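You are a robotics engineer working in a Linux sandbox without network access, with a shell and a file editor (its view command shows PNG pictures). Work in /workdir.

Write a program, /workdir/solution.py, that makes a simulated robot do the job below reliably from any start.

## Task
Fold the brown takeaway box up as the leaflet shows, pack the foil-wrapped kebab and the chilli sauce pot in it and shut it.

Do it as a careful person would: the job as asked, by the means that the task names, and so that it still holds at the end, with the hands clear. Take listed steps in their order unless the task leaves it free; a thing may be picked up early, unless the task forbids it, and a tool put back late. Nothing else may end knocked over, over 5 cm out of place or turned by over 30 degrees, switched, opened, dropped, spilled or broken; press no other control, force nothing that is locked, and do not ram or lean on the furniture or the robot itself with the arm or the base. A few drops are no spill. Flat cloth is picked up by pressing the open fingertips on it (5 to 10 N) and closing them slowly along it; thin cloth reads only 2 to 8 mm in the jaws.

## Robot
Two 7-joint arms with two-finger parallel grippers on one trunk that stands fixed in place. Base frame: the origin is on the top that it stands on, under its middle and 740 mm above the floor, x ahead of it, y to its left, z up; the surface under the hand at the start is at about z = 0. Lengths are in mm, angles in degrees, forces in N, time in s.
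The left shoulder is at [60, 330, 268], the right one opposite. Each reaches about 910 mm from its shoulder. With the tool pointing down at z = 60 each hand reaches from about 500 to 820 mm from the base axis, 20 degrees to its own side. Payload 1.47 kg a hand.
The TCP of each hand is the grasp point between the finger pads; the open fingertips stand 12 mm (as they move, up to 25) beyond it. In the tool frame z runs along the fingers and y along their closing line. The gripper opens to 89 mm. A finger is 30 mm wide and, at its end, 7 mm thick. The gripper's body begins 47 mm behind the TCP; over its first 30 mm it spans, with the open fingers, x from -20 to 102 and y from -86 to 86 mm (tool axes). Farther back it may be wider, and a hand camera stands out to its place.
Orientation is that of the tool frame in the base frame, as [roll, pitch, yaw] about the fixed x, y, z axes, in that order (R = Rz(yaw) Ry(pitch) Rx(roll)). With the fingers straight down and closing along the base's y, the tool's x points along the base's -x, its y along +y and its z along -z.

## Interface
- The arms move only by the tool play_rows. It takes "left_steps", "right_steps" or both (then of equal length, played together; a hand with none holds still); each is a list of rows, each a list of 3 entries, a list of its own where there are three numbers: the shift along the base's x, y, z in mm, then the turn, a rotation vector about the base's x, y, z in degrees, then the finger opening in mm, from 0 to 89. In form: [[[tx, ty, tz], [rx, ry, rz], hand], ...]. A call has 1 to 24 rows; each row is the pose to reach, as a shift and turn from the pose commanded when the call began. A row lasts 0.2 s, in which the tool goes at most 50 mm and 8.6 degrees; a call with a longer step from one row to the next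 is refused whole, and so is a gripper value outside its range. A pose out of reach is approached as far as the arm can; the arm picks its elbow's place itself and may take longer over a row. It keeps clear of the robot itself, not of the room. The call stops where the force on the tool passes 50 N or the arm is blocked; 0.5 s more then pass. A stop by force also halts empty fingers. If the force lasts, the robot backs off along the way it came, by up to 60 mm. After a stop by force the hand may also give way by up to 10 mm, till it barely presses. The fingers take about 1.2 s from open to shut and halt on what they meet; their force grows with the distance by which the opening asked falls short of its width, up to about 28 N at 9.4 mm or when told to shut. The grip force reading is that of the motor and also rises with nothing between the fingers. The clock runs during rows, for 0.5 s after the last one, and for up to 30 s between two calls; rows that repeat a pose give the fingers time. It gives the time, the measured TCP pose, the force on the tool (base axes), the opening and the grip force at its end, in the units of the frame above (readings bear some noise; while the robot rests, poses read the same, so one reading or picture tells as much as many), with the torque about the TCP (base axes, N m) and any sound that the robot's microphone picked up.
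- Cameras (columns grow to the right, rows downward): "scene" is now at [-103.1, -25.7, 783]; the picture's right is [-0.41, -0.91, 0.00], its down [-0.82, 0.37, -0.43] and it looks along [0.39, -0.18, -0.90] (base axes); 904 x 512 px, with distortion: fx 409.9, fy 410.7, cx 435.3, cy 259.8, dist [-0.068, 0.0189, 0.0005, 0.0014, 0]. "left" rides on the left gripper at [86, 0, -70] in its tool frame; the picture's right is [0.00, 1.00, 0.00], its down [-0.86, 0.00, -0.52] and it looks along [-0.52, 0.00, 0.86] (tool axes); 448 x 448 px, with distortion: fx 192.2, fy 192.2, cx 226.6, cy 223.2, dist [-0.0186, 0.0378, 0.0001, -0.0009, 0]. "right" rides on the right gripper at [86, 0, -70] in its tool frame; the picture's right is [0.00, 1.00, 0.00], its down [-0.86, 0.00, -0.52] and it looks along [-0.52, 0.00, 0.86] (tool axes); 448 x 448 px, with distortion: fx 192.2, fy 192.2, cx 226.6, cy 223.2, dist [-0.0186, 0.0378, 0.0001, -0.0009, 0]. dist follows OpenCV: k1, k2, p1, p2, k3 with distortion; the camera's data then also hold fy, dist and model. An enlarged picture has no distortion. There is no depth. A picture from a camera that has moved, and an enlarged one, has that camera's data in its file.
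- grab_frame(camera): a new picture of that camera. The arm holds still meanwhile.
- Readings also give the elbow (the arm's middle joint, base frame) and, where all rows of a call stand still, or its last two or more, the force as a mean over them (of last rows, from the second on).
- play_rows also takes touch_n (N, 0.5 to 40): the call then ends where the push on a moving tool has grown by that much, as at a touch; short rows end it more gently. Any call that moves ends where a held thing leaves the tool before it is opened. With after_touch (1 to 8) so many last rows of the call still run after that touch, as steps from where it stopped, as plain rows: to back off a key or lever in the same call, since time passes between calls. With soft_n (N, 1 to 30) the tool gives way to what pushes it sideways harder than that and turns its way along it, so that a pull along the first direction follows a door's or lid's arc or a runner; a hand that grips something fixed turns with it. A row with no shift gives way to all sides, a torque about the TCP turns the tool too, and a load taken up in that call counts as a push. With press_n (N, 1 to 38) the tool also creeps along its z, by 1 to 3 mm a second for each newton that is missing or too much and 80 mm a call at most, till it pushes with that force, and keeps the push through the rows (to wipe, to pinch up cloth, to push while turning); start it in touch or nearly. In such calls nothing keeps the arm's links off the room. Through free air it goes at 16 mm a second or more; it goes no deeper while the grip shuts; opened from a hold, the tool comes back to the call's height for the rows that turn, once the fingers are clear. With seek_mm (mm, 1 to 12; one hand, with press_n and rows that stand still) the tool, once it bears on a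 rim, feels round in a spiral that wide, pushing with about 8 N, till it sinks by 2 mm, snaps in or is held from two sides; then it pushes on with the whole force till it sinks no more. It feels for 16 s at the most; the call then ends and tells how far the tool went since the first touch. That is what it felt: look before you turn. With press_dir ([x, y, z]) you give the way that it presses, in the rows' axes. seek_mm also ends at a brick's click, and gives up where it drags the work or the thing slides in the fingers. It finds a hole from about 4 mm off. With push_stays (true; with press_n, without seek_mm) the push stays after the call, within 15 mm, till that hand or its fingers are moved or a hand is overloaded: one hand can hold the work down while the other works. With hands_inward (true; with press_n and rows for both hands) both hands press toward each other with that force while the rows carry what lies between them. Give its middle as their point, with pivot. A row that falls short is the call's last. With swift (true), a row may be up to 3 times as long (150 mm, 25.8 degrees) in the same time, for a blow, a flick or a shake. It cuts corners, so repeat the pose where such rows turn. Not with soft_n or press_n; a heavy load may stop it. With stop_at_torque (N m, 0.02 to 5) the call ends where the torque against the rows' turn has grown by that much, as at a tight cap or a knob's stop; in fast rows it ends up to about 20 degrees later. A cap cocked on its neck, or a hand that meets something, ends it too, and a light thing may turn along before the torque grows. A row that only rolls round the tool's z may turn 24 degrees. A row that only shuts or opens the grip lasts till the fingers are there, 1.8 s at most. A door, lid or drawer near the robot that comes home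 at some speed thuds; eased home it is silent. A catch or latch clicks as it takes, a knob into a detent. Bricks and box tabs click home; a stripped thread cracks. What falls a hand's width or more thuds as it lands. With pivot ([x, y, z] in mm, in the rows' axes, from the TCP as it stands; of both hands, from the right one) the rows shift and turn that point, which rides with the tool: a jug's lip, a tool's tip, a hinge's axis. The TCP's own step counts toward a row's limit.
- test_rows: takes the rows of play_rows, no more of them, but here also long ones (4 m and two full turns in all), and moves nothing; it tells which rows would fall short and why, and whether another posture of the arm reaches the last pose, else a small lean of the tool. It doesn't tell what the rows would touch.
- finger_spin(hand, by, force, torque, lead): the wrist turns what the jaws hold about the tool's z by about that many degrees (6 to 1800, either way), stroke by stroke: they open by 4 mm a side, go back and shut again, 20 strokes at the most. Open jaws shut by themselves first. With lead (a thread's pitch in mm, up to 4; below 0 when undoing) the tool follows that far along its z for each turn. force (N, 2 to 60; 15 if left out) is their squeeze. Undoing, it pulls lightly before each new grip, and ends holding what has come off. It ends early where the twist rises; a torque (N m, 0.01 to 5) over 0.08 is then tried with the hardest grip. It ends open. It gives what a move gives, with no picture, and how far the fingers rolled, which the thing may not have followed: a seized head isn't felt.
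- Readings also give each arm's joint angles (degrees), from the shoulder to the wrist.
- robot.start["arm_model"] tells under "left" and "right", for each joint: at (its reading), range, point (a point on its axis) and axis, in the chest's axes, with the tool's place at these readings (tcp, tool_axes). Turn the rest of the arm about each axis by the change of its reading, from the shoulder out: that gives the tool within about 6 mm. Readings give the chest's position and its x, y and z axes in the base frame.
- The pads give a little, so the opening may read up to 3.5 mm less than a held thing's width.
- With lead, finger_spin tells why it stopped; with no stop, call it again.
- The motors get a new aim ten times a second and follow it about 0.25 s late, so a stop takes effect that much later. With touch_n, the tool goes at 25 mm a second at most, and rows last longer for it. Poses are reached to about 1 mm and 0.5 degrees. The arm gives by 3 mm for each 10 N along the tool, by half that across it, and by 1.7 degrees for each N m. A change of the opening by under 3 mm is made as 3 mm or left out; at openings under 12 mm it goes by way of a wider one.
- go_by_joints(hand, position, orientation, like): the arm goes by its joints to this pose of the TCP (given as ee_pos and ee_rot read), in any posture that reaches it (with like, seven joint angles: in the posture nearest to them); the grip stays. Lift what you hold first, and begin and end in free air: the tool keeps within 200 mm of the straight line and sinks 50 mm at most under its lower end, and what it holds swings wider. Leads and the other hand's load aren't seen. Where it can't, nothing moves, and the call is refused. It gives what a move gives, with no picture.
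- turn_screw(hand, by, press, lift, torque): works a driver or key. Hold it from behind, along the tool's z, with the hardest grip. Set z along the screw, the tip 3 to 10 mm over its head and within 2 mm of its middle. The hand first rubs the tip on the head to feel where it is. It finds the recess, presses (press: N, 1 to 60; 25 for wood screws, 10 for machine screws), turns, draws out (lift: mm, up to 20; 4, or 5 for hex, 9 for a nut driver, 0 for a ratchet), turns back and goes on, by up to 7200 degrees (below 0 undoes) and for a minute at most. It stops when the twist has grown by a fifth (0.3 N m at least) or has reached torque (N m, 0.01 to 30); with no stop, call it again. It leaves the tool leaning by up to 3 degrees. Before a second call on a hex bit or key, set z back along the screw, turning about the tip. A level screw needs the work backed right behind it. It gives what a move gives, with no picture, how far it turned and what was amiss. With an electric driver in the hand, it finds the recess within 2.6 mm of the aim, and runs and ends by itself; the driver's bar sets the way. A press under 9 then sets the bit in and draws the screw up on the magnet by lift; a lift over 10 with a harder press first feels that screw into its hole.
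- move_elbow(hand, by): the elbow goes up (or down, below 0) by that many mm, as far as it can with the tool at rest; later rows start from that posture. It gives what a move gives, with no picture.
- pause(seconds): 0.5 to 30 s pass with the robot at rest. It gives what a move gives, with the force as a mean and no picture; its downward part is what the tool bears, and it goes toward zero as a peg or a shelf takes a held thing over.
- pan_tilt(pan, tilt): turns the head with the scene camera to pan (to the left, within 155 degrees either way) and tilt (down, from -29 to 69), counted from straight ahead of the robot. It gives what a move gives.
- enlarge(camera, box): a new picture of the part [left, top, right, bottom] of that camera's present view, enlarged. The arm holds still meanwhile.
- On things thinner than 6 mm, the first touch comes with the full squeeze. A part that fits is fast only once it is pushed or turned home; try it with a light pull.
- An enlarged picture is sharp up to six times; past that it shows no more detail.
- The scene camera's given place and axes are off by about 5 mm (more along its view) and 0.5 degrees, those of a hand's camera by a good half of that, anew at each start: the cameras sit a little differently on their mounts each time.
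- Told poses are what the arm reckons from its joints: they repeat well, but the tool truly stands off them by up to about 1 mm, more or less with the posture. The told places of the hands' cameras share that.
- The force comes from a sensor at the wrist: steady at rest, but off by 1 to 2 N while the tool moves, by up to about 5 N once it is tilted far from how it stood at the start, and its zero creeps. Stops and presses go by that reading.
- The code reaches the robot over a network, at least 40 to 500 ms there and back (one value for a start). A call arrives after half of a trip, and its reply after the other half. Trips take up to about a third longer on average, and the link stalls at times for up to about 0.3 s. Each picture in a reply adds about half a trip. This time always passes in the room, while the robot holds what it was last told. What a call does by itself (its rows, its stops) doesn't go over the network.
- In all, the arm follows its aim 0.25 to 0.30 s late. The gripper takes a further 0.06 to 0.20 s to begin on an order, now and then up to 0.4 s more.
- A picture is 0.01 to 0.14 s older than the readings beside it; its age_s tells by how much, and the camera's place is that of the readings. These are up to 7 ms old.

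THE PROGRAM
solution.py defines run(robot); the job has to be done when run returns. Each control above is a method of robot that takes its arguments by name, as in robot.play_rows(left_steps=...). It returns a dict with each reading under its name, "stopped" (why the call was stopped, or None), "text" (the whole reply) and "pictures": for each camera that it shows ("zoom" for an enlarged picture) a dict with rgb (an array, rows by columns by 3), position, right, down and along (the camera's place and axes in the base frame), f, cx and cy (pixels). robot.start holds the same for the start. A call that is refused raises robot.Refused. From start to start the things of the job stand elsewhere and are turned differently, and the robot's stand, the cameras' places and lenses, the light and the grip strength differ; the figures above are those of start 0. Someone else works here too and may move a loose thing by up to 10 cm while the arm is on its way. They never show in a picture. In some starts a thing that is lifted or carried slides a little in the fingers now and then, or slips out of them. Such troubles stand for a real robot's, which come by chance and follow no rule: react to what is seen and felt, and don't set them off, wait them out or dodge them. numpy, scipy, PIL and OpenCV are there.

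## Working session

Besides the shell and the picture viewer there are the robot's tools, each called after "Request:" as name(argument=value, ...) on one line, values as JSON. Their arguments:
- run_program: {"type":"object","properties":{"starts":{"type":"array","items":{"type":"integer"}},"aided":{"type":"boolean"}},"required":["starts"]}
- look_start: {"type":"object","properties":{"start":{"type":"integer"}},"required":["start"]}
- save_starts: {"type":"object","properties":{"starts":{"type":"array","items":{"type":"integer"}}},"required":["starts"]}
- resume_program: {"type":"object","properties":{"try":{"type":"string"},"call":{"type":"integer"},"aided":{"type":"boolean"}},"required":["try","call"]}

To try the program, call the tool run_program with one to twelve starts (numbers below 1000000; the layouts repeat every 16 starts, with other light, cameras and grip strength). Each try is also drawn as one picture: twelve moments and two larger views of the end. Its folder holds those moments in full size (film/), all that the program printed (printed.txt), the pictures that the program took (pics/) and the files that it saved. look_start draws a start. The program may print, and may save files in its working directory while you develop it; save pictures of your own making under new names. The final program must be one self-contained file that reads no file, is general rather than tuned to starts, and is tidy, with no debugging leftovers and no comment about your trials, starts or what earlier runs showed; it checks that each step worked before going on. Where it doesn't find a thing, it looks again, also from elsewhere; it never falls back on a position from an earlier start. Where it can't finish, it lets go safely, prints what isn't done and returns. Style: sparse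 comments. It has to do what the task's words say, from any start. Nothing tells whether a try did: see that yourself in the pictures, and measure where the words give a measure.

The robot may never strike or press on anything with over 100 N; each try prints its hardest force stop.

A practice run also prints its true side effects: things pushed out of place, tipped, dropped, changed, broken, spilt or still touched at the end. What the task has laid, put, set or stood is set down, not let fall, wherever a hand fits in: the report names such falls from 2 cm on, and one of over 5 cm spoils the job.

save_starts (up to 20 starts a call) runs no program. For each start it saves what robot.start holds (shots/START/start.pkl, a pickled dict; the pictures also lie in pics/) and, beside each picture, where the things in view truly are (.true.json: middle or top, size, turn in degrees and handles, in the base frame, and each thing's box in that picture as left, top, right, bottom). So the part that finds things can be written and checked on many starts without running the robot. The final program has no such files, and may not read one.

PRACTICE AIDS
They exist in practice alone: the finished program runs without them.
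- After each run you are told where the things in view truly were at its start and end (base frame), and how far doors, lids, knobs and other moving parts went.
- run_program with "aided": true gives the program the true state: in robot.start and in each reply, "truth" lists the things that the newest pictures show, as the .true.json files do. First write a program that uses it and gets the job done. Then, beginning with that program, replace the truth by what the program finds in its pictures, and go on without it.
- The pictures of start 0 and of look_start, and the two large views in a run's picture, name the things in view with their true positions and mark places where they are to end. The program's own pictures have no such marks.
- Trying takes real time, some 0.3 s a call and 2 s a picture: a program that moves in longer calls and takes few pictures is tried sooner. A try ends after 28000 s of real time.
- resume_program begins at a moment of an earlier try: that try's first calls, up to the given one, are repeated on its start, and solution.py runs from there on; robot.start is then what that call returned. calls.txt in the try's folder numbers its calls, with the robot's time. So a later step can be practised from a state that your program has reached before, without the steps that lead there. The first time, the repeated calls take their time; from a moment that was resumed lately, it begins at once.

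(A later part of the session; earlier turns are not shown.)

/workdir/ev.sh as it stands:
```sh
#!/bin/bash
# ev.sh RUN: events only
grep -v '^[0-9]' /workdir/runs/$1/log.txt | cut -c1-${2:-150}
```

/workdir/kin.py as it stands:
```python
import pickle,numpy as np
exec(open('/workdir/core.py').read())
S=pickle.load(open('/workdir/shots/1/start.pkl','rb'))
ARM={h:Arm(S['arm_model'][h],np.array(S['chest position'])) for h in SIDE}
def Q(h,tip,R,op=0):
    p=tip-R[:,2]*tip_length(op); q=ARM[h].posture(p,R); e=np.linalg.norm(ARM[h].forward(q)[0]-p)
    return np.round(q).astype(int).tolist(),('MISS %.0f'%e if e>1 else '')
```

```bash
cd /workdir && cat core.py main.py
```

```text
from itertools import product

import cv2
import numpy as np
from scipy.optimize import least_squares
from scipy.spatial.transform import Rotation

EX, EY, EZ = np.eye(3)
SIDE = {"left": 1, "right": -1}
OTHER = {"left": "right", "right": "left"}
CARD = 1.8
HALF_X, HALF_Y, WALL, LID = 63.5, 100.5, 60.0, 123.5
POT_RADIUS, POT_HEIGHT = 23.5, 28.0


def unit(v):
    v = np.asarray(v, float)
    return v / np.linalg.norm(v)


def sin(deg):
    return np.sin(np.radians(deg))


def cos(deg):
    return np.cos(np.radians(deg))


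def rot(axis, deg):
    return Rotation.from_rotvec(unit(axis) * np.radians(deg)).as_matrix()


def rotvec(R):
    return np.degrees(Rotation.from_matrix(R).as_rotvec())


def down(camera_yaw):
    """Tool pointing down, its camera towards the given direction."""
    x = np.array([cos(camera_yaw), sin(camera_yaw), 0.0])
    return np.column_stack([x, np.cross(-EZ, x), -EZ])


def bearing(v):
    return np.degrees(np.arctan2(v[1], v[0]))


def wrap(deg):
    return (deg + 180) % 360 - 180


def split(R):
    """A tool's rotation as a lean (rotation vector) and the direction of its camera."""
    axis = np.cross(-EZ, R[:, 2])
    lean = axis / max(1e-9, np.linalg.norm(axis)) * np.arctan2(np.linalg.norm(axis), -R[2, 2])
    return np.degrees(lean), bearing(Rotation.from_rotvec(-lean).apply(R[:, 0]))


def tip_length(opening):
    """How far the fingertips stand beyond the TCP."""
    return -29.9 + np.sqrt(55.2 ** 2 - (opening / 2 - 9.3) ** 2)


class Failed(Exception):
    pass


class Slipped(Failed):
    pass


class Unreachable(Failed):
    pass


class Arm:
    def __init__(self, model, chest):
        self.at = np.array(model["at"])
        self.points = np.array(model["point"]) + chest
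        self.axes = np.array([unit(a) for a in model["axis"]])
        self.tcp = np.array(model["tcp"]) + chest
        self.tool = Rotation.from_matrix(np.array(model["tool_axes"]).T).as_matrix()
        self.shoulder = self.points[0]

    def outward(self, point):
        return bearing(np.asarray(point)[:2] - self.shoulder[:2])

    def forward(self, q):
        R, t, points, axes = np.eye(3), np.zeros(3), [], []
        turns = Rotation.from_rotvec(self.axes * np.radians(q - self.at)[:, None]).as_matrix()
        for point, axis, turn in zip(self.points, self.axes, turns):
            points.append(R @ point + t)
            axes.append(R @ axis)
            t, R = t + R @ (point - turn @ point), R @ turn
        return R @ self.tcp + t, R @ self.tool, np.array(points), np.array(axes)

    def links(self, q):
        """Balls (middle, radius) that fill the arm."""
        tcp, tool, points, axes = self.forward(np.array(q, float))
        chain = [self.shoulder * [1, 1, 0], *points[[1, 2, 3, 5, 6]], tcp - 70 * tool[:, 2]]
        shoulder = [(self.shoulder + axes[1] * out, radius) for out, radius in ((-60, 72), (0, 88), (60, 72))]
        return shoulder + [(a + (b - a) * k, 70) for a, b in zip(chain, chain[1:])
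                           for k in np.linspace(0, 1, 2 + int(np.linalg.norm(b - a) // 45))]

    def posture(self, p, R, twist=30):
        """Joint angles for a TCP pose with the elbow up. The twist keeps it from sticking out sideways."""
        q = np.array([self.outward(p) * np.sign(self.axes[0][2]) - twist, 0, twist, 120, 0, 50, 0.0])
        for _ in range(80):
            tcp, tool, points, axes = self.forward(q)
            error = np.r_[(p - tcp) / 300, np.radians(rotvec(R @ tool.T)), np.radians(twist - q[2])]
            J = np.vstack([np.cross(axes, tcp - points).T / 300, axes.T, np.eye(7)[2]])
            step = np.linalg.solve(J.T @ J + 1e-4 * np.eye(7), J.T @ error)
            q += np.degrees(step * min(1, 0.4 / max(1e-9, np.abs(step).max())))
            if np.abs(error).max() < 1e-4:
                break
        q[6] = (q[6] + 180) % 360 - 180
        return q


class Hands:
    """Moves the hands through poses (point between the fingertips, rotation, opening)."""

    def __init__(self, robot):
        self.robot, self.last = robot, robot.start
        chest = np.array(robot.start["chest position"])
        self.arms = {h: Arm(robot.start["arm_model"][h], chest) for h in SIDE}
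        self.opening = {h: float(np.clip(round(self.last[h + "_grip_width"]), 0, 89)) for h in SIDE}
        self.aim = {h: self.measured(h) for h in SIDE}
        self.clicks = 0

    def call(self, name, **args):
        try:
            reply = getattr(self.robot, name)(**args)
        except self.robot.Refused as refusal:
            raise Unreachable(f"{name} was refused: {refusal}")
        if "left_ee_pos" in reply:
            self.last = reply
        self.clicks += sum(line.count("click") for line in reply["text"].splitlines() if line.startswith("heard"))
        return reply

    def measured(self, hand):
        R = Rotation.from_euler("xyz", self.last[hand + "_ee_rot"], degrees=True).as_matrix()
        return np.array(self.last[hand + "_ee_pos"], float), R

    def sync(self, hand):
        self.aim[hand] = self.measured(hand)

    def force(self, hand):
        return np.array(self.last[hand + "_contact_force"], float)

    def width(self, hand):
        return self.last[hand + "_grip_width"]

    def grips(self, hand):
        return self.opening[hand] < 60 and self.width(hand) > self.opening[hand] + (0.8 if self.opening[hand] else 0.3)

    def tip(self, hand):
        p, R = self.measured(hand)
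        return p + R[:, 2] * tip_length(self.opening[hand])

    def pose(self, hand):
        p, R = self.aim[hand]
        return p + R[:, 2] * tip_length(self.opening[hand]), R, self.opening[hand]

    def _turn(self, hand, start, end):
        """Lean and camera direction at the start, and their change by the way that the wrist can go."""
        (lean0, yaw0), (lean1, yaw1) = split(start[1]), split(end[1])
        out0, out1 = (self.arms[hand].outward(pose[0]) for pose in (start, end))
        by = wrap(yaw1 - out1) - wrap(yaw0 - out0) + wrap(out1 - out0)
        if abs(by) > 330:
            by = wrap(by)
        return np.r_[lean0[:2], yaw0], np.r_[(lean1 - lean0)[:2], by]

    def _rows(self, paths, step, turn):
        now = {h: self.pose(h) for h in paths}
        rows = {h: [] for h in paths}
        for i in range(max(map(len, paths.values()))):
            goal = {}
            for h, path in paths.items():
                given = (*path[min(i, len(path) - 1)], None, None)
                goal[h] = [old if new is None else new for old, new in zip(now[h], given)]
            shift = {h: np.asarray(goal[h][0], float) - now[h][0] for h in paths}
            turns = {h: self._turn(h, now[h], goal[h]) for h in paths}
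            n = max(1, *(int(np.ceil(max(np.linalg.norm(shift[h]) / step,
                                         (np.hypot(*turns[h][1][:2]) + abs(turns[h][1][2])) / turn) - 1e-3))
                         for h in paths))
            for h in paths:
                for k in np.arange(1, n + 1) / n:
                    a, b, yaw = turns[h][0] + k * turns[h][1]
                    R = Rotation.from_rotvec(np.radians([a, b, 0])).as_matrix() @ down(yaw)
                    opening = now[h][2] + k * (goal[h][2] - now[h][2])
                    rows[h].append((now[h][0] + k * shift[h] - R[:, 2] * tip_length(opening), R, opening))
                now[h] = (now[h][0] + shift[h], goal[h][1], goal[h][2])
        return rows

    def play(self, paths, step=30.0, turn=8.0, loaded=False, **options):
        """Plays the paths together. True if a touch that was asked for ended them."""
        rows = self._rows(paths, step, turn)
        while count := len(next(iter(rows.values()))):
            size = int(np.ceil(count / np.ceil(count / min(24, 170 // turn))))
            steps = {h + "_steps": [[(p - self.aim[h][0]).tolist(), rotvec(R @ self.aim[h][1].T).tolist(), float(g)]
                                    for p, R, g in rows[h][:size]] for h in rows}
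            reply = self.call("play_rows", **steps, **options)
            stopped, short = reply["stopped"] or "", "out of reach" in reply["text"]
            for h in rows:
                *self.aim[h], self.opening[h] = rows[h][size - 1]
                if stopped or short or "press_n" in options:
                    self.sync(h)
            if "as was asked" in stopped:
                return True
            if "held thing left" in stopped and loaded:
                raise Slipped("it slipped from the fingers")
            if "held thing left" in stopped and not short:
                size = int(np.argmin([sum(np.linalg.norm(rows[h][i][0] - self.aim[h][0]) +
                                          5 * np.linalg.norm(rotvec(rows[h][i][1] @ self.aim[h][1].T)) for h in rows)
                                      for i in range(size)]))
            elif short:
                raise Unreachable("a pose was out of reach")
            elif stopped:
                raise Failed("the arm " + stopped)
            rows = {h: rows[h][size:] for h in rows}
        return False

    def move(self, hand, *path, **options):
        return self.play({hand: path}, **options)

    def shift(self, hand, by, **options):
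        return self.move(hand, (self.pose(hand)[0] + by,), **options)

    def grip(self, hand, opening):
        p, R = self.aim[hand]
        self.move(hand, (p + R[:, 2] * tip_length(opening), None, opening))

    def swing(self, hand, tip, R, opening=None, twist=30):
        """Goes through free air by the joints."""
        if opening not in (None, self.opening[hand]):
            self.grip(hand, opening)
        p = np.asarray(tip, float) - R[:, 2] * tip_length(self.opening[hand])
        reply = self.call("go_by_joints", hand=hand, position=p.tolist(),
                          orientation=Rotation.from_matrix(R).as_euler("xyz", degrees=True).tolist(),
                          like=self.arms[hand].posture(p, R, twist).tolist())
        self.sync(hand)
        if reply["stopped"]:
            raise Failed("the arm " + reply["stopped"])

    def line_up(self, hand, first, *path):
        """Swings to the first pose, and tells whether the arm could follow the path from there."""
        try:
            self.swing(hand, *first)
        except Unreachable:
            return False
        (start, tool), turn, steps = self.aim[hand], np.zeros(3), []
        for p, R, opening in self._rows({hand: path}, 400, 70)[hand]:
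            short = rotvec(R @ tool.T)
            long = short * (1 - 360 / max(1e-9, np.linalg.norm(short)))
            turn = min(short, long, key=lambda option: np.linalg.norm(option - turn))
            steps.append([(p - start).tolist(), turn.tolist(), float(opening)])
        return "every row is in reach" in self.call("test_rows", **{hand + "_steps": steps[:24]})["text"]

    def press(self, hand, newtons, direction=-EZ, stays=False, **extra):
        if stays:
            extra["push_stays"] = True
        self.move(hand, *[(None,)] * 4, press_n=newtons, press_dir=unit(direction).tolist(), **extra)

    def touch(self, hand, by, newtons=1.5, step=1.5):
        return self.shift(hand, by, touch_n=newtons, step=step)

    def leave(self, hand, by):
        """Backs out of a contact, after which the aim and the reading agree again."""
        self.shift(hand, by, step=10)
        self.sync(hand)


class Frame:
    """The box's frame: x towards its front wall, y along its length."""

    def __init__(self, x, y, heading):
        self.origin, self.heading, self.R = np.array([x, y, 0.0]), heading, rot(EZ, heading)

    def at(self, x, y, z):
        return self.origin + self.R @ np.array([x, y, z], float)

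    def world(self, points):
        return self.origin + np.asarray(points) @ self.R.T

    def local(self, point):
        return (np.asarray(point) - self.origin) @ self.R

    def near(self, other, mm, degrees):
        return np.linalg.norm(self.origin - other.origin) < mm and abs(wrap(self.heading - other.heading)) < degrees

    def side(self, hand):
        """The sign of y on this hand's side of the box."""
        return SIDE[hand] * (1 if cos(self.heading) > 0 else -1)

    def tool(self, camera_yaw, lean_x=0.0, lean_y=0.0):
        """Tool pointing down, with the wrist leaning towards the box's x and y by so many degrees."""
        lean = Rotation.from_rotvec(np.radians([-lean_y, lean_x, 0.0])).as_matrix()
        return self.R @ lean @ down(camera_yaw)

    def complete(self, name, stage):
        for _ in range(3):
            try:
                stage()
                return True
            except Failed as problem:
                print(f"While {name}: {problem}.")
                self.let_go()
        return False


def run(robot):
    job = Job(robot)
    stages = job.stages()
    while stages and job.complete(*stages[0]):
        del stages[0]
    if stages:
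        print("Not done: " + ", ".join(name for name, _ in stages) + ".")
```

```bash
cd /workdir && cat steps.py; cat dev.py; cat cl.py ld.py
```

```text
def rest(b, hand, out=0):
    tip = np.array([360 + out, SIDE[hand] * 345, 300])
    if np.linalg.norm(b.pose(hand)[0] - tip) > 20:
        b.swing(hand, tip, down(0), twist=0)


def pinch(b, hand, what):
    b.move(hand, (None, None, min(20, b.opening[hand])), (None, None, 0), *[(None,)] * 4, step=5)
    if not b.grips(hand) or b.width(hand) > 5:
        raise Failed(f"the fingers missed the {what}")


def hold(b, hand, point, newtons, **options):
    b.move(hand, (point + EZ * 10,))
    if not b.touch(hand, -EZ * 20, 3, 2):
        raise Failed("there was nothing to hold down")
    b.press(hand, newtons, stays=True, **options)


def release(b, hand, *points):
    b.leave(hand, EZ * 15)
    b.move(hand, *[(point,) for point in points])
    rest(b, hand)


def catch_edge(b, hand, start, inward):
    """Lifts the flat front wall a little, by the friction of a finger on its edge. Gives the place of that finger."""
    for push in (6, 8, 10):
        b.move(hand, (start + EZ * 30,), (start + EZ * 9,))
        b.touch(hand, -EZ * 15, 2, 1)
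        idle = b.force(hand)
        if not b.touch(hand, inward * 18, 4, 1):
            break
        b.press(hand, push, inward)
        p = b.pose(hand)[0]
        b.move(hand, *[(p + inward * (WALL - np.sqrt(WALL ** 2 - z * z)) + EZ * z,) for z in range(2, 25, 2)],
               press_n=push, press_dir=inward.tolist())
        if (idle - b.force(hand)) @ inward > 2:
            return p
    raise Failed("the front wall could not be lifted")


def wall_pad(f, s, hinge, radius, angle, lean, opening):
    """The outer finger on the outside of the leaning front wall."""
    at = hinge + [radius * cos(angle) - opening / 2 * cos(lean), 0, radius * sin(angle) + opening / 2 * sin(lean)]
    return f.at(*at), f.tool(s * 90, lean), opening


def lift_front(b, f, hand, y):
    """Bends the front wall up until it stays off the table. Gives the place of its crease."""
    s = SIDE[hand]
    hinge = f.local(catch_edge(b, hand, f.at(147, y, 0), -f.R[:, 0])) - [15 + WALL, 0, 0]

    def beside(radius, angle):
        return (f.at(*(hinge + [15 + radius * cos(angle), 0, radius * sin(angle)])),)

    b.move(hand, *[beside(WALL - 2, angle) for angle in range(32, 49, 4)], step=8)
    b.move(hand, beside(72, 35), beside(80, 22))
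    b.sync(hand)
    hinge[1] = s * 35
    b.move(hand, wall_pad(f, s, hinge, 95, 20, 10, 0))
    return hinge


def scoop_front(b, f, hand, hinge):
    s = SIDE[hand]
    b.move(hand, *[wall_pad(f, s, hinge, r, a, 20, 55) for r, a in ((80, 22), (70, 4))])
    b.move(hand, *[wall_pad(f, s, hinge, r, a, 20, 55) for r, a in ((56, 6), (50, 15), (47, 30), (44, 45))], step=5)
    b.move(hand, *[wall_pad(f, s, hinge, r, a, 20, opening) for r, a, opening in ((40, 60, 35), (35, 67, 14), (35, 70, 0))], step=5)
    pinch(b, hand, "front wall")


def hold_flap(b, f, hand):
    t = f.side(hand)
    b.swing(hand, f.at(0, t * 203, 110), f.tool(t * 90, 0, t * 14), 88)
    hold(b, hand, f.at(0, t * 203, 0), 26, soft_n=2)


def wall_pose(f, side, y, radius, angle, lean, reach=0.0, lean_y=0.0):
    """The finger's leading corner on the outside of the front (side 1) or back wall."""
    corner = f.at(side * (HALF_X + radius * cos(angle) + sin(angle)), y, 1 + radius * sin(angle) - cos(angle))
    R = f.R @ rot(EY, side * lean) @ rot(EX, -lean_y) @ down(180)
    return corner - side * 15 * R[:, 0] + reach * R[:, 2], R, 0


def crease_front(b, f, hand):
    y = -f.side(hand) * 45
    start = wall_pose(f, 1, y, 68, 22, 12)
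    if b.grips(hand):
        b.move(hand, (None, None, 30), (None,), (None,))
        p = b.pose(hand)[0]
        b.move(hand, (p + f.R @ [22, 0, 0], None, 50), (p + f.R @ [35, 0, 60],))
    b.move(hand, (start[0] + EZ * 90, start[1], 0), start)
    b.move(hand, *[wall_pose(f, 1, y, 50, a, 12) for a in (35, 50, 65, 80, 95)],
           *[wall_pose(f, 1, y, 50, a, 12 - (a - 95) * 0.2) for a in (110, 120, 130, 140)], step=10)
    b.move(hand, wall_pose(f, 1, y, 50, 153, 2), step=3)
    b.call("pause", seconds=14)
    b.move(hand, *[wall_pose(f, 1, y, 50, a, 5) for a in range(140, 60, -10)], step=10)
    b.shift(hand, EZ * 70)


def raise_back(b, f, hand):
    """Lifts the lid, and the back wall with it, by the tuck flap that overhangs the table."""
    lean_y = f.side(hand) * 20
    start = wall_pose(f, -1, 0, 250, 0, 12, 22, lean_y)
    b.move(hand, (f.at(-200, 0, 120), start[1], 0), (start[0] + EZ * 70,), start)
    if not b.touch(hand, f.R[:, 0] * 22, 1.5, 1.5):
        raise Failed("the finger did not meet the tuck flap")
    radius = -f.local(b.tip(hand) - 22 * start[1][:, 2] - 15 * start[1][:, 0])[0] - HALF_X
    b.move(hand, *[wall_pose(f, -1, 0, radius - 0.5 - min(a, 40) / 10, a, 12 + a / 3, 22, lean_y * (1 - a / 90))
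                   for a in range(3, 91, 3)], step=15)


def crease_back(b, f, hand):
    t = f.side(hand)

    def pushed(angle):
        return wall_pose(f, -1, -t * 45, 50, angle, min(52, 42 - (angle - 92) * 0.55))

    b.move(hand, pushed(92), step=15)
    b.move(hand, *map(pushed, (100, 110, 120, 130, 140, 146, 150, 153, 156)), step=8)
    b.call("pause", seconds=14)
    b.move(hand, *map(pushed, range(140, 60, -10)), step=10)
    b.move(hand, (f.at(-130, t * 20, 60),), (f.at(-150, t * 240, 120),))


def take_front(b, f, hand):
    t = f.side(hand)
    b.swing(hand, f.at(15, t * 190, 130), f.tool(t * 90), 50)
    b.move(hand, (f.at(68, t * 70, 100),), (f.at(68, t * 70, 36),))
    b.move(hand, (f.at(HALF_X, t * 70, 36), None, 20), step=5)
    pinch(b, hand, "front wall")


def drop_front(b, f, hand):
    b.move(hand, (None, None, 40), (None,), (None,))
    b.move(hand, (b.pose(hand)[0] + EZ * 70,), (f.at(15, f.side(hand) * 190, 130),))


def ear_pose(f, side, t, angle, radius, z, R):
    """The fingertips on the outside of the ear of the front (side 1) or back wall, at the box's end t."""
    normal = f.R @ [side * cos(angle), t * sin(angle), 0]
    gap = 1 + 15 * abs(normal @ R[:, 0]) + 7 * abs(normal @ R[:, 1])
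    return f.at(side * (HALF_X - radius * sin(angle)), t * (98.5 + radius * cos(angle)), z) + gap * normal, R, 0


def bend_ears(b, f, hand):
    t = f.side(hand)

    def back(angle):
        return ear_pose(f, -1, t, angle, 46, 15, f.tool(t * np.interp(angle, (-10, 110), (140, 25)),
                        np.interp(angle, (0, 90), (-4, 8)), t * np.interp(angle, (60, 150), (28, 12))))

    def front(angle, radius=44, z=13):
        return ear_pose(f, 1, t, angle, radius, z, f.tool(180 + t * np.clip(angle, 0, 130)))

    b.swing(hand, f.at(-30, t * 235, 130), f.tool(t * 120, 0, t * 20), 0, twist=0)
    b.move(hand, (f.at(-100, t * 205, 40), back(-30)[1]), back(-30))
    b.move(hand, *map(back, range(-15, 151, 15)), back(156), step=10)
    b.call("pause", seconds=12)
    b.move(hand, *map(back, (135, 110, 80)), (f.at(10, t * 140, 30),), (f.at(85, t * 150, 85), f.tool(t * 90)), step=15)
    b.move(hand, front(-30, 44, 85), front(-30))
    b.move(hand, *map(front, range(-15, 151, 15)), step=10)
    b.call("pause", seconds=12)
    b.move(hand, *map(front, (125, 100, 70)), front(60, 60, 90), (f.at(10, t * 210, 140),), step=15)


def wing_pose(f, t, angle):
    R = f.tool(t * np.interp(angle, (-10, 110), (125, 52)), np.interp(angle, (0, 110), (0, 14)), t * 17)
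    return ear_pose(f, -1, t, angle, 40, 150, R)[0] + f.R @ [-2, -t * 5.5, 0], R, 0


def right_back(b, f, hand):
    """Nudges the back wall upright by the lid's wing. If it leans back, its ear jams the side wall."""
    t, ahead = f.side(hand), f.R[:, 0]
    p, R, _ = wing_pose(f, t, 0)
    b.swing(hand, f.at(-110, t * 200, 230), R, 0)
    b.move(hand, (f.at(-120, t * 185, 200),), (p - 40 * ahead,))
    b.move(hand, (p + 14 * ahead,), (None,), (None,), step=8)
    b.move(hand, (p - 15 * ahead,), (f.at(-95, t * 210, 170),))


def side_pose(f, t, x, y, z, lean, opening):
    """The tip of the finger that is nearer to the box's middle, at its end t."""
    return f.at(x, t * (y + opening / 2 * cos(lean)), z - opening / 2 * sin(lean)), f.tool(180, 8, t * lean), opening


def roll_pose(f, t, angle):
    """One finger on the inner wall, rolled over by this angle, and the other behind the outer wall."""
    lean, radius = np.interp(angle, (90, 150), (25, 0)), np.interp(angle, (130, 140, 152), (42, 46, 56))
    gap = 1 + max(0, 8.5 * cos(angle + lean))
    y, z = 99 - radius * sin(angle) + gap * cos(angle), 62 + radius * cos(angle) + gap * sin(angle)
    return side_pose(f, t, 38, y, z, lean, (102.5 - y) / cos(lean) if angle >= 90 else 50)


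def raise_side(b, f, hand):
    """Raises a side wall from beyond the table's edge and bends its inner wall over."""
    t = f.side(hand)

    def under(angle, radius=121, lean=28):
        y, z = 101 + radius * cos(angle), 1 + radius * sin(angle)
        return side_pose(f, t, np.interp(angle, (3, 25), (-25, 38)), y + 13 * cos(lean) - 20 * sin(lean),
                         z - 13 * sin(lean) - 20 * cos(lean), lean, 0)

    start = under(0, 140)
    b.swing(hand, start[0] + EZ * 150, start[1], 0, twist=0)
    b.move(hand, (start[0] + EZ * 50,), start)
    b.move(hand, *map(under, range(0, 91, 5)), step=12)
    b.move(hand, *[roll_pose(f, t, angle) for angle in (0, 10, 20, 35, 50, 65, 80)], step=8)


def regain_side(b, f, hand):
    """Takes a side wall that has sprung half open between the fingers, and stands it up."""
    t = f.side(hand)
    path = [side_pose(f, t, 38, y, z, 25, 88) for y, z in ((85, 170), (85, 65), (72, 62), (45, 73), (23, 79))]
    b.swing(hand, *path[0], twist=0)
    b.move(hand, *path[1:], step=10)


def roll_side(b, f, hand):
    """Rolls the inner wall over the ears. True if the fingers then feel the doubled wall."""
    t = f.side(hand)
    b.move(hand, *[roll_pose(f, t, angle) for angle in (*range(90, 141, 10), 147, 152)], step=8)
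    for _ in range(3):
        b.move(hand, (f.at(38, t * 99.5, 13), None, 3), *[(None,)] * 4, step=3)
        if b.width(hand) < 9:
            break
        b.move(hand, side_pose(f, t, 38, 80, 10, 0, 23), (None,))
    doubled = 4.5 < b.width(hand) < 9
    if doubled:
        b.shift(hand, -EZ * 6, step=2)
    b.move(hand, (None, None, 40), (None,), (None,))
    b.move(hand, (f.at(45, t * 98.5, 110),), (f.at(45, t * 98.5, 90), f.tool(t * 90), 0) if doubled else (None,))
    return doubled


def press_side(b, f, hand, x, newtons):
    b.move(hand, (f.at(x, f.side(hand) * 98, 72),))
    b.touch(hand, -EZ * 15, 3, 1)
    b.press(hand, newtons)
    b.leave(hand, EZ * 22)


def lid_point(f, y, lid, fold=0.0, along=0.0):
    """A point of the tuck flap, with the lid raised by so many degrees."""
    return f.at(-HALF_X + LID * cos(lid) + along * cos(lid - fold), y, WALL + 1 + LID * sin(lid) + along * sin(lid - fold))


def take_tuck(b, f, hand, camera=90):
    t = f.side(hand)
    at = lid_point(f, t * 58, 91, 0, 30)
    b.swing(hand, f.at(-66, t * 200, 280), f.tool(t * camera), 60)
    b.move(hand, (at + EZ * 50,), (at,))
    pinch(b, hand, "tuck flap")


def drop_tuck(b, f, hand):
    b.move(hand, (None, None, 40), (None,), (None,))
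    p, R, _ = b.pose(hand)
    b.move(hand, (p - 40 * R[:, 2],), (p - 40 * R[:, 2] + EZ * 25, down(split(R)[1])), (f.at(-66, f.side(hand) * 200, 280),))


def bend_wing(b, f, hand):
    t = f.side(hand)

    def wing(angle):
        return wing_pose(f, t, angle)

    b.swing(hand, f.at(-95, t * 200, 230), wing(-30)[1], 0)
    b.move(hand, (f.at(-105, t * 185, 200),), wing(-30))
    b.move(hand, *map(wing, range(-15, 151, 15)), wing(158), step=10)
    b.call("pause", seconds=12)
    b.move(hand, *map(wing, (135, 110, 75)), (f.at(-30, t * 180, 200),), step=15)


def pin_box(b, f, hand):
    t = f.side(hand)
    b.swing(hand, f.at(5, t * 170, 130), f.tool(t * 90, 0, t * 20), 0)
    hold(b, hand, f.at(35, t * 111, 59), 12, soft_n=2)


def crease_tuck(b, f, hand):
    t = f.side(hand)

    def held(lid, fold):
        return lid_point(f, t * 58, lid, fold, 30), f.tool(-t * 90, 90 - lid + fold)

    b.move(hand, *[held(91 + 30 * k, 93 * k) for k in np.linspace(0, 1, 13)[1:]], step=10)
    b.call("pause", seconds=12)
    b.move(hand, *[held(121 - 17 * k, 93 - 41 * k) for k in np.linspace(0, 1, 7)[1:]], step=10)


def shut_lid(b, f, hand):
    """Leads the lid down with one finger while the other bends the tuck flap in. Gives the lid's height."""
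    t = f.side(hand)
    y, R = t * 25, f.tool(t * 90)

    def straddle(lid, depth, front=None):
        rear = (depth * cos(lid) + 1) / sin(lid)
        front = 88 - rear if front is None else front
        return lid_point(f, y, lid) + f.R @ [(front - rear) / 2, 0, -depth], R, front + rear

    def bent(lid, angle, radius):
        return straddle(lid, radius * sin(angle - lid), radius * cos(angle - lid) + 1)

    b.swing(hand, f.at(-66, t * 200, 280), R, 88)
    b.move(hand, (straddle(104, 15)[0] + EZ * 80,), straddle(104, 15), step=20)
    b.move(hand, *[straddle(lid, 15) for lid in range(96, 47, -8)], straddle(38, 9), straddle(28, 6), step=10)
    b.move(hand, straddle(28, 6, 40), (None,), (None,), step=5)
    b.move(hand, bent(34, 62, 43), bent(36, 75, 41), bent(37, 90, 38), bent(37, 102, 35), bent(33, 109, 32), step=6)
    b.move(hand, bent(28, 110, 30), bent(24, 110, 28), bent(20, 108, 25), bent(16, 104, 20), step=4)
    half = b.opening[hand] / 2
    b.move(hand, *[(f.at(x + half, y, z),) for x, z in ((5, 74), (25, 71), (42, 68))], step=6)
    b.touch(hand, -EZ * 15, 5, 1)
    b.call("pause", seconds=12)
    height = b.tip(hand)[2]
    b.leave(hand, EZ * 60)
    return height


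def withdraw(b, aside):
    """Frees both hands from whatever they were doing."""
    for hand in SIDE:
        if b.grips(hand):
            b.move(hand, (None, None, min(89, max(40, b.width(hand) + 12))), (None,), (None,))
    low = {hand: b.pose(hand) for hand in SIDE if b.pose(hand)[0][2] < 230}
    if low:
        b.play({hand: [(tip - 70 * R[:, 2] + aside * EX,)] for hand, (tip, R, _) in low.items()}, step=15)
    for hand in sorted(SIDE, key=lambda h: -b.pose(h)[0][0]):
        if hand in low:
            x, y, _ = b.pose(hand)[0]
            b.move(hand, (np.array([max(x, 260), y, 280]),), step=20)
        rest(b, hand)

import pickle, traceback, base64, zlib
PIV={'front wall':(63.5,0),'back wall':(-63.5,0),'left outer wall':(0,-101),'right outer wall':(0,101)}
LINES=[]
def LOG(*a): LINES.append(' '.join(map(str,a)))
def SAY(*a): LOG(*a); print(*a)
_Hands=Hands
class Hands(_Hands):
    def __init__(s,robot):
        super().__init__(robot); s.truth={}; s.fresh=set(); s.note(robot.start); s.n=FIRST; s.elbow=0; s.log=LINES
    def note(s,r):
        if r.get('truth'):
            new={t['name'].replace('brown takeaway box ','').replace('brown takeaway box','box'):t for t in r['truth']}
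            s.truth.update(new); s.fresh=set(new)
    def call(s,name,**k):
        if s.n>=STOP: raise SystemError('stop')
        s.n+=1; r=super().call(name,**k); s.note(r)
        x=[l for l in r['text'].split('\n') if name not in('grab_frame','enlarge') and 'every row' not in l and l and not l.startswith(('left_','right_','left joints','right joints','chest','head pan','time_s','stops so far')) and 'as was asked' not in l]
        if x: (LOG if all('click' in l or 'held thing left' in l for l in x) else SAY)('   [%d]'%s.n,' | '.join(x).replace('; the commanded pose is now the measured one','')[:220])
        s.elbow=max(s.elbow,s.arms['left'].forward(np.array(s.last['left_joint angles']))[2][2][1]-330)
        if s.truth:
            import sys; fr=sys._getframe(1); names=[]
            while fr and len(names)<8: names.append(fr.f_code.co_name); fr=fr.f_back
            names=[n for n in names if n not in('play','move','call','shift')]
            f=s.true_box()
            s.log.append('%d %s t%.0f box %.1f %.1f %.1f | %s | %s'%(s.n,'<'.join(names[:2]),s.last['time_s'],*f.origin[:2],f.heading,s.ang(),' | '.join('%s %s f%s w%.1f m%s q%s'%(h[0],np.round(f.local(s.tip(h))).astype(int).tolist(),np.round(s.force(h)@f.R,1).tolist(),s.width(h),np.round(s.last[h+'_wrist_torque'],2).tolist(),np.round(s.last[h+'_joint angles']).astype(int).tolist()) for h in SIDE))+' | '+' '.join('%s%s y%s t%s'%(n[0],t['centre'],t['yaw'],t['tilt']) for n,t in s.truth.items() if n.startswith(('foil','chilli'))))
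        return r
    def true_box(s):
        t=s.truth['box']; a=t['yaw']-90; c=np.array(t['centre'][:2],float)
        L=[(0,0)]; W=[c]
        for n,p in PIV.items():
            if n in s.fresh: L.append(p); W.append(s.truth[n]['pivot'][:2])
        if 'box' not in s.fresh and len(L)>1: L=L[1:]; W=W[1:]
        L=np.array(L,float); W=np.array(W,float)
        if len(L)>=2:
            l=L-L.mean(0); w=W-W.mean(0); a2=np.degrees(np.arctan2((l[:,0]*w[:,1]-l[:,1]*w[:,0]).sum(),(l*w).sum()))
            a+=np.clip((a2-a+180)%360-180,-.5,.5) if 'box' in s.fresh else (a2-a+180)%360-180
        c=(W-L@rot(EZ,a)[:2,:2].T).mean(0)
        return Frame(*c,a)
    def ang(s):
        return ' '.join('%s=%.0f'%(n.replace('left ','L').replace('right ','R').replace(' wall','').replace(' ',''),t['now'])+'?'*(n not in s.fresh) for n,t in sorted(s.truth.items()) if 'now' in t and abs(t['now'])>3)
SHOTS=[]
_Eyes=Eyes
class Eyes(_Eyes):
    def view(s,camera,shot):
        v=super().view(camera,shot); b=s.b; j=s.job
        if b.truth and DUMP:
            f=b.true_box(); sh=dict(v.shot); sh['rgb']=cv2.imencode('.png',shot['rgb'])[1]
            SHOTS.append(dict(n=b.n,stage=j.stage,camera=camera,shot=sh,mount=v.mount,links=v.links,cast=s.casts[camera],folds=dict(j.folds),guess=(*j.box.origin[:2],j.box.heading),box=(*f.origin[:2],f.heading),truth=dict(b.truth),hands={h:b.pose(h) for h in SIDE},holds=dict(j.holds)))
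        return v
def err(f,g): return '%.1f %.1f %.1f'%(*g.local(f.origin)[:2],wrap(f.heading-g.heading))
_fit=fit; _likeness=likeness; LAST={}
def fit(*a,**k):
    r=_fit(*a,**k); LAST.setdefault('share',[]).append(round(float(r[1]),2)); return r
def likeness(*a):
    r=_likeness(*a); LOG('  likeness',np.round(r[1:]-r[0]).tolist()); return r
_shut=shut_lid
def shut_lid(*a):
    h=_shut(*a); LOG('  height %.1f'%h); return h
class Dev(Job):
    def __init__(s,robot):
        super().__init__(robot); s.eyes.job=s; s.stage=0
    def locate(s,*a,**k):
        before=s.box; LAST.clear()
        try: r=super().locate(*a,**k)
        finally:
            if s.b.truth:
                g=s.b.true_box(); bad=not s.box.near(g,4,1.5) or len(LAST['share'])>1
                (SAY if bad else LOG)(' #%d loc'%s.b.n,''.join(x[0] for x in a),err(before,g),'>',err(s.box,g),LAST['share'])
            else: LOG(' #%d loc'%s.b.n,err(s.box,before),LAST['share'])
        if CHEAT and not s.box.near(g,2.5,1): s.box=Frame(*g.origin[:2],before.heading+wrap(g.heading-before.heading))
        return r
    def note(s,l,missing,tag):
        t=s.b.truth.get('foil-wrapped kebab' if l is s.kebab else l.name)
        if t:
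            bad=not missing and np.linalg.norm(l.at[:2]-t['centre'][:2])>10
            (SAY if bad else LOG)(' #%d'%s.b.n,tag,l.name[:6],'missing' if missing else '%s %s'%(np.round(l.at[:2]-t['centre'][:2],1),round(wrap(2*(l.yaw-t['yaw']))/2) if l is s.kebab else ''))
        else: LOG(' #%d'%s.b.n,tag,l.name[:6],'missing' if missing else '%s %.0f'%(np.round(l.at[:2],1),l.yaw))
    def spot(s,views,loads):
        r=super().spot(views,loads)
        for l in loads: s.note(l,l in r,'spot')
        return r
    def in_box(s,view,l):
        r=super().in_box(view,l)
        if r: s.note(l,False,'inbox %s'%np.round(s.box.local(l.at)[:2]))
        return r
    def state(s):
        d={k:v for k,v in s.__dict__.items() if k not in('b','eyes','plans','kebab','pot','box','turn','sites','home')}
        F=lambda f:(*map(float,f.origin[:2]),float(f.heading))
        if hasattr(s,'turn'): d['_frames']=([F(f) for f in s.turn],{h:F(f) for h,f in s.sites.items()},F(s.home))
        d['_box']=F(s.box); d['_loads']=[dict(l.__dict__) for l in (s.kebab,s.pot)]; d['_eyes']=(s.eyes.mounts,s.eyes.casts,s.eyes.bias); d['_b']=(s.b.opening,s.b.aim,s.b.n,s.b.truth)
        return pickle.dumps(d)
    def restore(s,data):
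        d=pickle.loads(data); s.box=Frame(*d.pop('_box'))
        if '_frames' in d:
            a,b,c=d.pop('_frames'); s.turn=[Frame(*x) for x in a]; s.sites={h:Frame(*x) for h,x in b.items()}; s.home=Frame(*c)
        for l,x in zip((s.kebab,s.pot),d.pop('_loads')): l.at,l.yaw=x['at'],x['yaw']
        s.eyes.mounts,s.eyes.casts,s.eyes.bias=(*d.pop('_eyes'),np.zeros(3))[:3]; s.b.opening,s.b.aim,s.b.n,truth=d.pop('_b'); s.b.truth={**truth,**s.b.truth} if s.b.truth else {}
        s.__dict__.update(d); s.eyes.look('scene')
        for t in(-1,1):
            if ('ears',t) in s.folds: s.folds['front ear',t]=s.folds['back ear',t]=s.folds.pop(('ears',t)); s.folds['inner',t]=s.folds.get(('side',t),0)
def run(robot):
    j=Dev(robot); b=j.b; states={}
    if STATE: j.restore(zlib.decompress(base64.b64decode(STATE)))
    try:
        for i,(name,fn) in enumerate(j.stages()):
            if not BEGIN<=i<END: continue
            j.stage=i; states[i]=(b.n,j.state()); b.elbow=0
            for attempt in range(TRIES):
                try: fn(); break
                except Failed as e:
                    SAY('!! %d #%d'%(i,b.n),e,'@',traceback.extract_tb(e.__traceback__)[-1].name,b.ang() if b.truth else '')
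                    if TRIES>1: j.let_go()
            else: SAY('GAVE UP'); break
            (SAY if VERB else LOG)('== %d #%d t%.0f elbow %.0f'%(i,b.n,b.last['time_s'],b.elbow),b.ang() if b.truth else '',np.round(j.eyes.bias,1) if i==2 else '')
        else: states[END]=(b.n,j.state()); SAY('DONE #%d t%.0f'%(b.n,b.last['time_s']))
    except Exception:
        SAY(''.join(traceback.format_exc().splitlines(True)[-12:]))
    pickle.dump(states,open('states.pkl','wb')); open('log.txt','w').write('\n'.join(b.log))
    if SHOTS: pickle.dump(SHOTS,open('shots.pkl','wb'))
#!/usr/bin/env python3
# cl.py RUN PATTERN [hand] [max]: compact per-call log of calls whose name matches, or FROM-TO
import sys,re
run,pat=sys.argv[1:3]; hand=sys.argv[3] if len(sys.argv)>3 else 'lr'; n=int(sys.argv[4]) if len(sys.argv)>4 else 40
m=re.fullmatch(r'(\d+)-(\d+)',pat); prev=None
for l in open(f'/workdir/runs/{run}/log.txt'):
    if not l[0].isdigit(): continue
    p=[x.strip() for x in l.split('|')]; w=p[0].split()
    if (int(m[1])<=int(w[0])<=int(m[2])) if m else re.search(pat,w[1]):
        if w[1].startswith(('look','zoom')): continue
        hs=[re.sub(r' m\[[^]]*\]','',x) if 'm' not in hand else x for x in p[2:4] if x[0] in hand]
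        if 'q' not in hand: hs=[re.sub(r' q\[[^]]*\]','',x) for x in hs]
        ang=set(p[1].replace('?','').split()); d=sorted(ang-prev) if prev is not None else []; prev=ang
        print(w[0],w[1].split('<')[0],*(w[4:7] if 'b' in hand else []),*d,*[h.replace(', ',',') for h in hs],p[4].replace(', ',',') if 'k' in hand and len(p)>4 else '')
        n-=1
        if not n: break
import pickle,sys,glob
exec(open('/workdir/kin.py').read())
for n in ('vision','steps','job'): exec(open(f'/workdir/{n}.py').read())
def shots(run): return pickle.load(open(f'/workdir/runs/{run}/shots.pkl','rb'))
def V(d):
    sh=dict(d['shot']); sh['rgb']=cv2.imdecode(sh['rgb'],1)
    return View(d['camera'],sh,d['mount'].copy(),d['links'],d['cast'])
def save(name,ims,cols=3,h=448):
    ims=[np.clip(i,0,255).astype(np.uint8) for i in ims]; ims=[np.dstack([i]*3) if i.ndim==2 else i for i in ims]
    ims=[cv2.resize(i,(int(i.shape[1]*h/i.shape[0]),h),interpolation=cv2.INTER_AREA) for i in ims]
    rows=[np.hstack(ims[i:i+cols]) for i in range(0,len(ims),cols)]; w=max(r.shape[1] for r in rows)
    cv2.imwrite('/workdir/tmp/'+name+'.png',np.vstack([np.pad(r,((0,0),(0,w-r.shape[1]),(0,0))) for r in rows])[...,::-1])
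def fixfolds(fo):
    fo=dict(fo)
    for t in(-1,1):
        if ('ears',t) in fo: fo['front ear',t]=fo['back ear',t]=fo.pop(('ears',t))
    return fo
def groups(run):
    G=[]
    for d in shots(run):
        d['folds']=fixfolds(d['folds'])
        if d['camera']=='scene' and 'dist' not in d['shot']: G.append([d])
        elif G and d['camera']!='scene' and d['n']==G[-1][-1]['n']+1: G[-1].append(d)
    return G
```

```bash
cd /workdir && ls runs | tail -8; cat mk.py; ./ev.sh 062_start13 200 | head -60
```

```text
058_start7
059_start14
060_start14
061_start7
062_start13
062_start14
062_start4
062_start8
#!/usr/bin/env python3
# mk.py [run=044_start1 begin=5] [end=7] [cheat=1] [dump=1] [verb=1] | final
import sys,pickle,base64,zlib,py_compile
a=dict(x.split('=') for x in sys.argv[1:] if '=' in x); R=lambda n:open('/workdir/'+n).read()
src=R('core.py')+R('vision.py')+R('steps.py')+R('job.py')
if 'chunk' in a: src=src.replace('min(24, 170 // turn)','min(%s, 170 // turn)'%a['chunk'])
if 'final' in sys.argv: src+=R('main.py')
else:
    state='';first=0
    if 'run' in a:
        first,st=pickle.load(open('/workdir/runs/%s/states.pkl'%a['run'],'rb'))[int(a.get('state',a['begin']))]; state=base64.b64encode(zlib.compress(st)).decode(); print('resume at call',first)
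    src+='\nSTOP=%s;TRIES=%s'%(a.get('stop',99999),a.get('tries',3))
    src+='\nBEGIN=%s;END=%s;CHEAT=%s;DUMP=%s;VERB=%s;FIRST=%d;STATE=%r\n'%(a.get('begin',0),a.get('end',99),a.get('cheat',0),a.get('dump',1),a.get('verb',0),first,state)+R('dev.py')
if 'exp' in a:
    src+='\ndef run(robot):\n    j=Dev(robot); b=j.b; o=dict(b.opening),dict(b.aim); j.restore(zlib.decompress(base64.b64decode(STATE))); b.opening,b.aim=o; b.n=%s; j.box=f=b.true_box()\n    b.opening.update({h:0 for h in SIDE if b.width(h)<7})\n    def P(*a): print(*a,*[x for x in b.ang().split() if "ear" not in x],*["%%s %%s f%%s w%%.1f"%%(h[0],np.round(f.local(b.tip(h)),1).tolist(),np.round(b.force(h)@f.R,1).tolist(),b.width(h)) for h in WATCH])\n    try:\n'%a.get('at',0)+''.join('        '+l for l in R(a['exp']).splitlines(True))+"\n    except Exception: print(traceback.format_exc()[-600:])\n    open('log.txt','w').write('\\n'.join(b.log))\n    if SHOTS: pickle.dump(SHOTS,open('shots.pkl','wb'))\nWATCH=%r\n"%[h for h in ('left','right') if h[0] in a.get('watch','lr')]
open('/workdir/solution.py','w').write(src); py_compile.compile('/workdir/solution.py',doraise=True)
 #13 spot kebab [-1.5  4. ] 1
 #13 spot chilli [-0.9 -3.4] 
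== 0 #13 t17 elbow 0  
 #17 loc lr 1.0 -1.0 0.3 > 1.0 -0.9 0.4 [0.85]
 #17 spot chilli [-0.9 -3.4] 
 #17 spot kebab [-1.5  4. ] 1
 #24 spot kebab [-1.5  4. ] 1
 #40 loc lr 1.0 -0.9 0.4 > 0.9 -0.9 0.4 [0.84]
 #40 spot chilli [-0.9 -3.4] 
 #40 spot kebab [ 2.5 -2.5] 0
 #50 loc l 0.8 -0.9 0.2 > 0.8 -1.4 0.1 [0.86]
   [63] stopped in row 2 (right hand): the held thing left the tool
== 1 #67 t157 elbow 26 front=69 
 #69 loc r 3.1 -3.0 0.1 > 0.8 -1.1 0.2 [0.82]
 #81 loc r 2.4 1.6 0.3 > 0.1 0.8 0.2 [0.61, 0.79, 0.65, 0.81, 0.62]
== 2 #81 t177 elbow 1 front=68 [1.2 0.3 0. ]
 #89 loc r 0.1 0.8 0.2 > 1.3 1.1 0.2 [0.62, 0.79, 0.61, 0.87, 0.63]
== 3 #102 t225 elbow 40 front=90 Lfrontear=-11 Rfrontear=-11 
 #114 loc l -0.7 0.9 -0.5 > 0.9 1.0 -0.0 [0.93]
  likeness [-48637.0, -36798.0]
== 4 #114 t267 elbow 38 back=91 front=90 Lbackear=-11? Lfrontear=-11? lid=4 Rbackear=-11 Rfrontear=-11 
   [120] stopped in row 2 (right hand): the held thing left the tool
 #126 loc r 3.0 0.2 0.1 > 0.9 0.5 0.1 [0.9]
 #142 loc r 0.5 0.5 0.4 > 0.8 0.8 0.4 [0.98]
  likeness [-1412.0, 0.0, -2176.0, -661.0]
== 5 #142 t348 elbow 16 back=84 front=89 Lbackear=-11 Lfrontear=-11 lid=4 Rbackear=91 Rfrontear=90 
 #153 loc l 0.2 1.5 0.2 > 0.2 0.4 0.4 [0.94]
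 #169 loc l -0.1 -0.1 0.1 > 0.2 0.5 0.2 [0.99]
  likeness [-1337.0, 0.0, -2401.0, -416.0]
== 6 #169 t430 elbow 60 back=82 front=90 Lbackear=91 Lfrontear=88 lid=4 Rbackear=91 Rfrontear=90 
   [179] stopped in row 8 (left hand): the held thing left the tool
   [188] stopped in row 3 (left hand): the held thing left the tool
!! 7 #189 the inner wall did not roll over @ lock_side back=80? front=90 Lbackear=89 Lfrontear=88 Linner=64 Llidwing=7 Louter=50 Lwalltop=17 lid=5? Rbackear=90 Rfrontear=90
 #198 loc lr 0.0 0.7 0.3 > -0.0 1.0 0.3 [1.0]
 #212 loc l 0.1 2.0 -0.4 > 0.1 2.0 -0.4 [0.03, 0.97, 0.03, 1.0, 0.03]
!! 7 #212 the box was lost from sight @ locate back=80 front=90 Lbackear=89 Lfrontear=88 Linner=63 Llidwing=7? Louter=50? Lwalltop=17? Rbackear=90 Rfrontear=90
 #219 loc lr 0.7 1.5 0.0 > -0.0 0.7 -0.1 [1.0]
 #233 loc l 0.4 0.8 0.1 > 0.4 0.8 0.1 [0.0, 0.97, 0.03, 0.97, 0.0]
!! 7 #233 the box was lost from sight @ locate back=80 front=90 Lbackear=89 Lfrontear=88 Linner=63 Llidwing=7? Louter=50? Lwalltop=17? Rbackear=90 Rfrontear=90
GAVE UP
```

```bash
cd /workdir && ./cl.py 062_start13 66-190 b 130
```

```text
66 swing 156.6 115.2 -8.9 
67 swing 156.8 115.2 -9.1 
70 carry 258.4 10.4 -30.8 
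71 carry 259.0 11.4 -81.8 front=68 
72 carry 260.6 12.4 -133.0 
73 carry 297.4 11.8 -180.3 
90 grip 297.4 11.6 -180.3 
91 swing 297.4 11.4 -180.3 
92 hold 297.4 11.4 -180.3 
93 touch 297.4 11.4 -180.3 
94 press 297.4 11.4 -180.3 front=69 
95 crease_front 297.4 11.4 -180.3 front=54 
96 crease_front 297.4 11.4 -180.3 front=39 
97 crease_front 297.4 11.4 -180.3 
98 crease_front 298.2 11.6 -180.5 front=138 
99 crease_front 298.2 11.6 -180.5 Lfrontear=-10 Rfrontear=-10 front=148 
100 crease_front 298.6 11.6 -180.7 Lfrontear=-25 Rfrontear=-25 front=151 
101 crease_front 298.6 11.6 -180.7 Lfrontear=-11 Rfrontear=-11 front=90 
102 crease_front 298.6 11.6 -180.7 
103 raise_back 298.6 11.7 -180.7 
104 touch 298.2 11.7 -180.5 
105 raise_back 295.3 11.5 -179.6 back=31 lid=16 tuckflap=4 
106 raise_back 295.3 11.5 -179.6 back=83 lid=14 tuckflap=3 
107 crease_back 295.3 11.5 -179.6 back=90 lid=4 
108 crease_back 295.3 11.5 -179.6 Lbackear=-7 Rbackear=-7 back=146 lid=5 
109 crease_back 295.3 11.5 -179.6 Lbackear=-25 Rbackear=-25 back=151 
110 crease_back 295.3 11.5 -179.6 Lbackear=-11 Rbackear=-11 back=91 lid=4 
111 crease_back 295.3 11.5 -179.6 
112 swing 295.4 11.4 -179.7 
115 grip 295.4 11.4 -179.7 
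116 swing 295.3 11.3 -179.7 
117 take_front 295.4 11.4 -179.7 
118 take_front 295.4 11.4 -179.7 
119 pinch 295.8 11.4 -179.9 
120 leave 296.4 11.4 -179.7 
121 leave 296.4 11.6 -179.7 
122 release 296.4 11.6 -179.7 
123 swing 296.4 11.6 -179.7 
124 carry 299.0 61.6 -165.0 back=90 front=89 
127 grip 298.8 60.8 -165.2 
128 swing 298.7 60.8 -165.3 
129 bend_ears 298.6 60.8 -165.4 
130 bend_ears 298.3 61.7 -164.8 Rbackear=56 front=90 
131 bend_ears 298.8 61.4 -165.0 Rbackear=152 back=84 front=89 
132 bend_ears 298.8 61.4 -165.0 
133 bend_ears 298.4 61.0 -165.3 Rbackear=91 
134 bend_ears 298.6 61.0 -165.3 
135 bend_ears 298.8 61.4 -165.0 Rfrontear=58 
136 bend_ears 298.4 61.0 -165.3 Rfrontear=151 
137 bend_ears 298.4 60.8 -165.4 
138 bend_ears 298.4 61.0 -165.3 Rfrontear=90 
139 bend_ears 298.4 60.8 -165.4 
140 swing 298.4 60.8 -165.4 
143 grip 298.4 60.8 -165.4 
144 swing 298.4 60.8 -165.4 
145 take_front 298.4 60.8 -165.4 
146 take_front 298.4 60.8 -165.4 
147 pinch 298.2 61.2 -165.2 front=90 
148 drop_front 298.0 61.0 -165.1 
149 drop_front 297.8 61.2 -165.1 
150 swing 297.8 60.6 -165.0 
151 carry 296.8 -58.6 -195.0 
154 grip 296.6 -58.6 -195.2 
155 swing 296.3 -59.4 -195.1 
156 bend_ears 296.6 -60.0 -195.3 
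157 bend_ears 296.1 -59.1 -195.0 Lbackear=57 
158 bend_ears 296.2 -59.4 -195.0 Lbackear=153 
159 bend_ears 296.4 -59.4 -195.2 Lbackear=152 back=82 
160 bend_ears 296.2 -59.0 -194.9 Lbackear=91 
161 bend_ears 296.2 -59.0 -194.9 
162 bend_ears 296.6 -59.4 -195.2 Lfrontear=59 
163 bend_ears 296.0 -59.0 -194.9 Lfrontear=151 
164 bend_ears 295.6 -58.8 -194.6 Lfrontear=149 
165 bend_ears 296.2 -58.8 -194.8 Lfrontear=88 
166 bend_ears 296.2 -58.8 -194.9 
167 swing 296.2 -59.0 -194.9 
170 swing 296.2 -58.8 -194.9 
171 right_back 296.2 -58.8 -194.9 
172 right_back 296.2 -58.8 -194.9 back=92 lid=5 
173 right_back 296.2 -58.8 -194.9 
174 swing 296.2 -58.8 -194.9 
175 raise_side 296.0 -59.0 -194.9 
176 raise_side 295.6 -58.8 -194.6 Linner=10 Louter=20 Lwalltop=11 back=90 
177 raise_side 296.6 -58.4 -195.2 Lfrontear=90 Linner=5 Llidwing=7 Louter=87 Lwalltop=6 
178 raise_side 296.8 -58.6 -194.9 Lbackear=93 Linner=60 Louter=90 Lwalltop=29 
179 roll_side 295.6 -59.4 -194.8 Lbackear=90 Linner=99 Lwalltop=13 Rbackear=90 back=76 
180 roll_side 295.8 -60.0 -194.9 Lwalltop=14 
181 roll_side 297.2 -56.4 -195.0 Lbackear=89 Linner=102 Lwalltop=17 back=77 
182 roll_side 297.0 -59.6 -195.0 Lbackear=90 Linner=104 Lwalltop=19 
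183 roll_side 297.0 -56.4 -195.0 Lbackear=89 Louter=89 Lwalltop=20 back=78 
184 roll_side 296.6 -59.6 -195.2 Lbackear=90 Linner=105 Louter=90 Lwalltop=22 
185 roll_side 297.0 -55.8 -194.9 Lbackear=89 Linner=104 Louter=89 Lwalltop=23 
186 roll_side 296.6 -59.4 -195.2 Lbackear=90 Linner=105 Louter=90 Lwalltop=24 back=79 
187 roll_side 297.4 -57.8 -195.2 Linner=111 Lwalltop=28 back=80 
188 roll_side 296.1 -58.8 -194.9 Lbackear=89 Lfrontear=89 Linner=72 Louter=69 Lwalltop=19 
189 roll_side 296.1 -58.8 -194.9 Lfrontear=88 Linner=64 Louter=50 Lwalltop=17 
190 withdraw 296.1 -59.1 -195.0 Linner=63 
```

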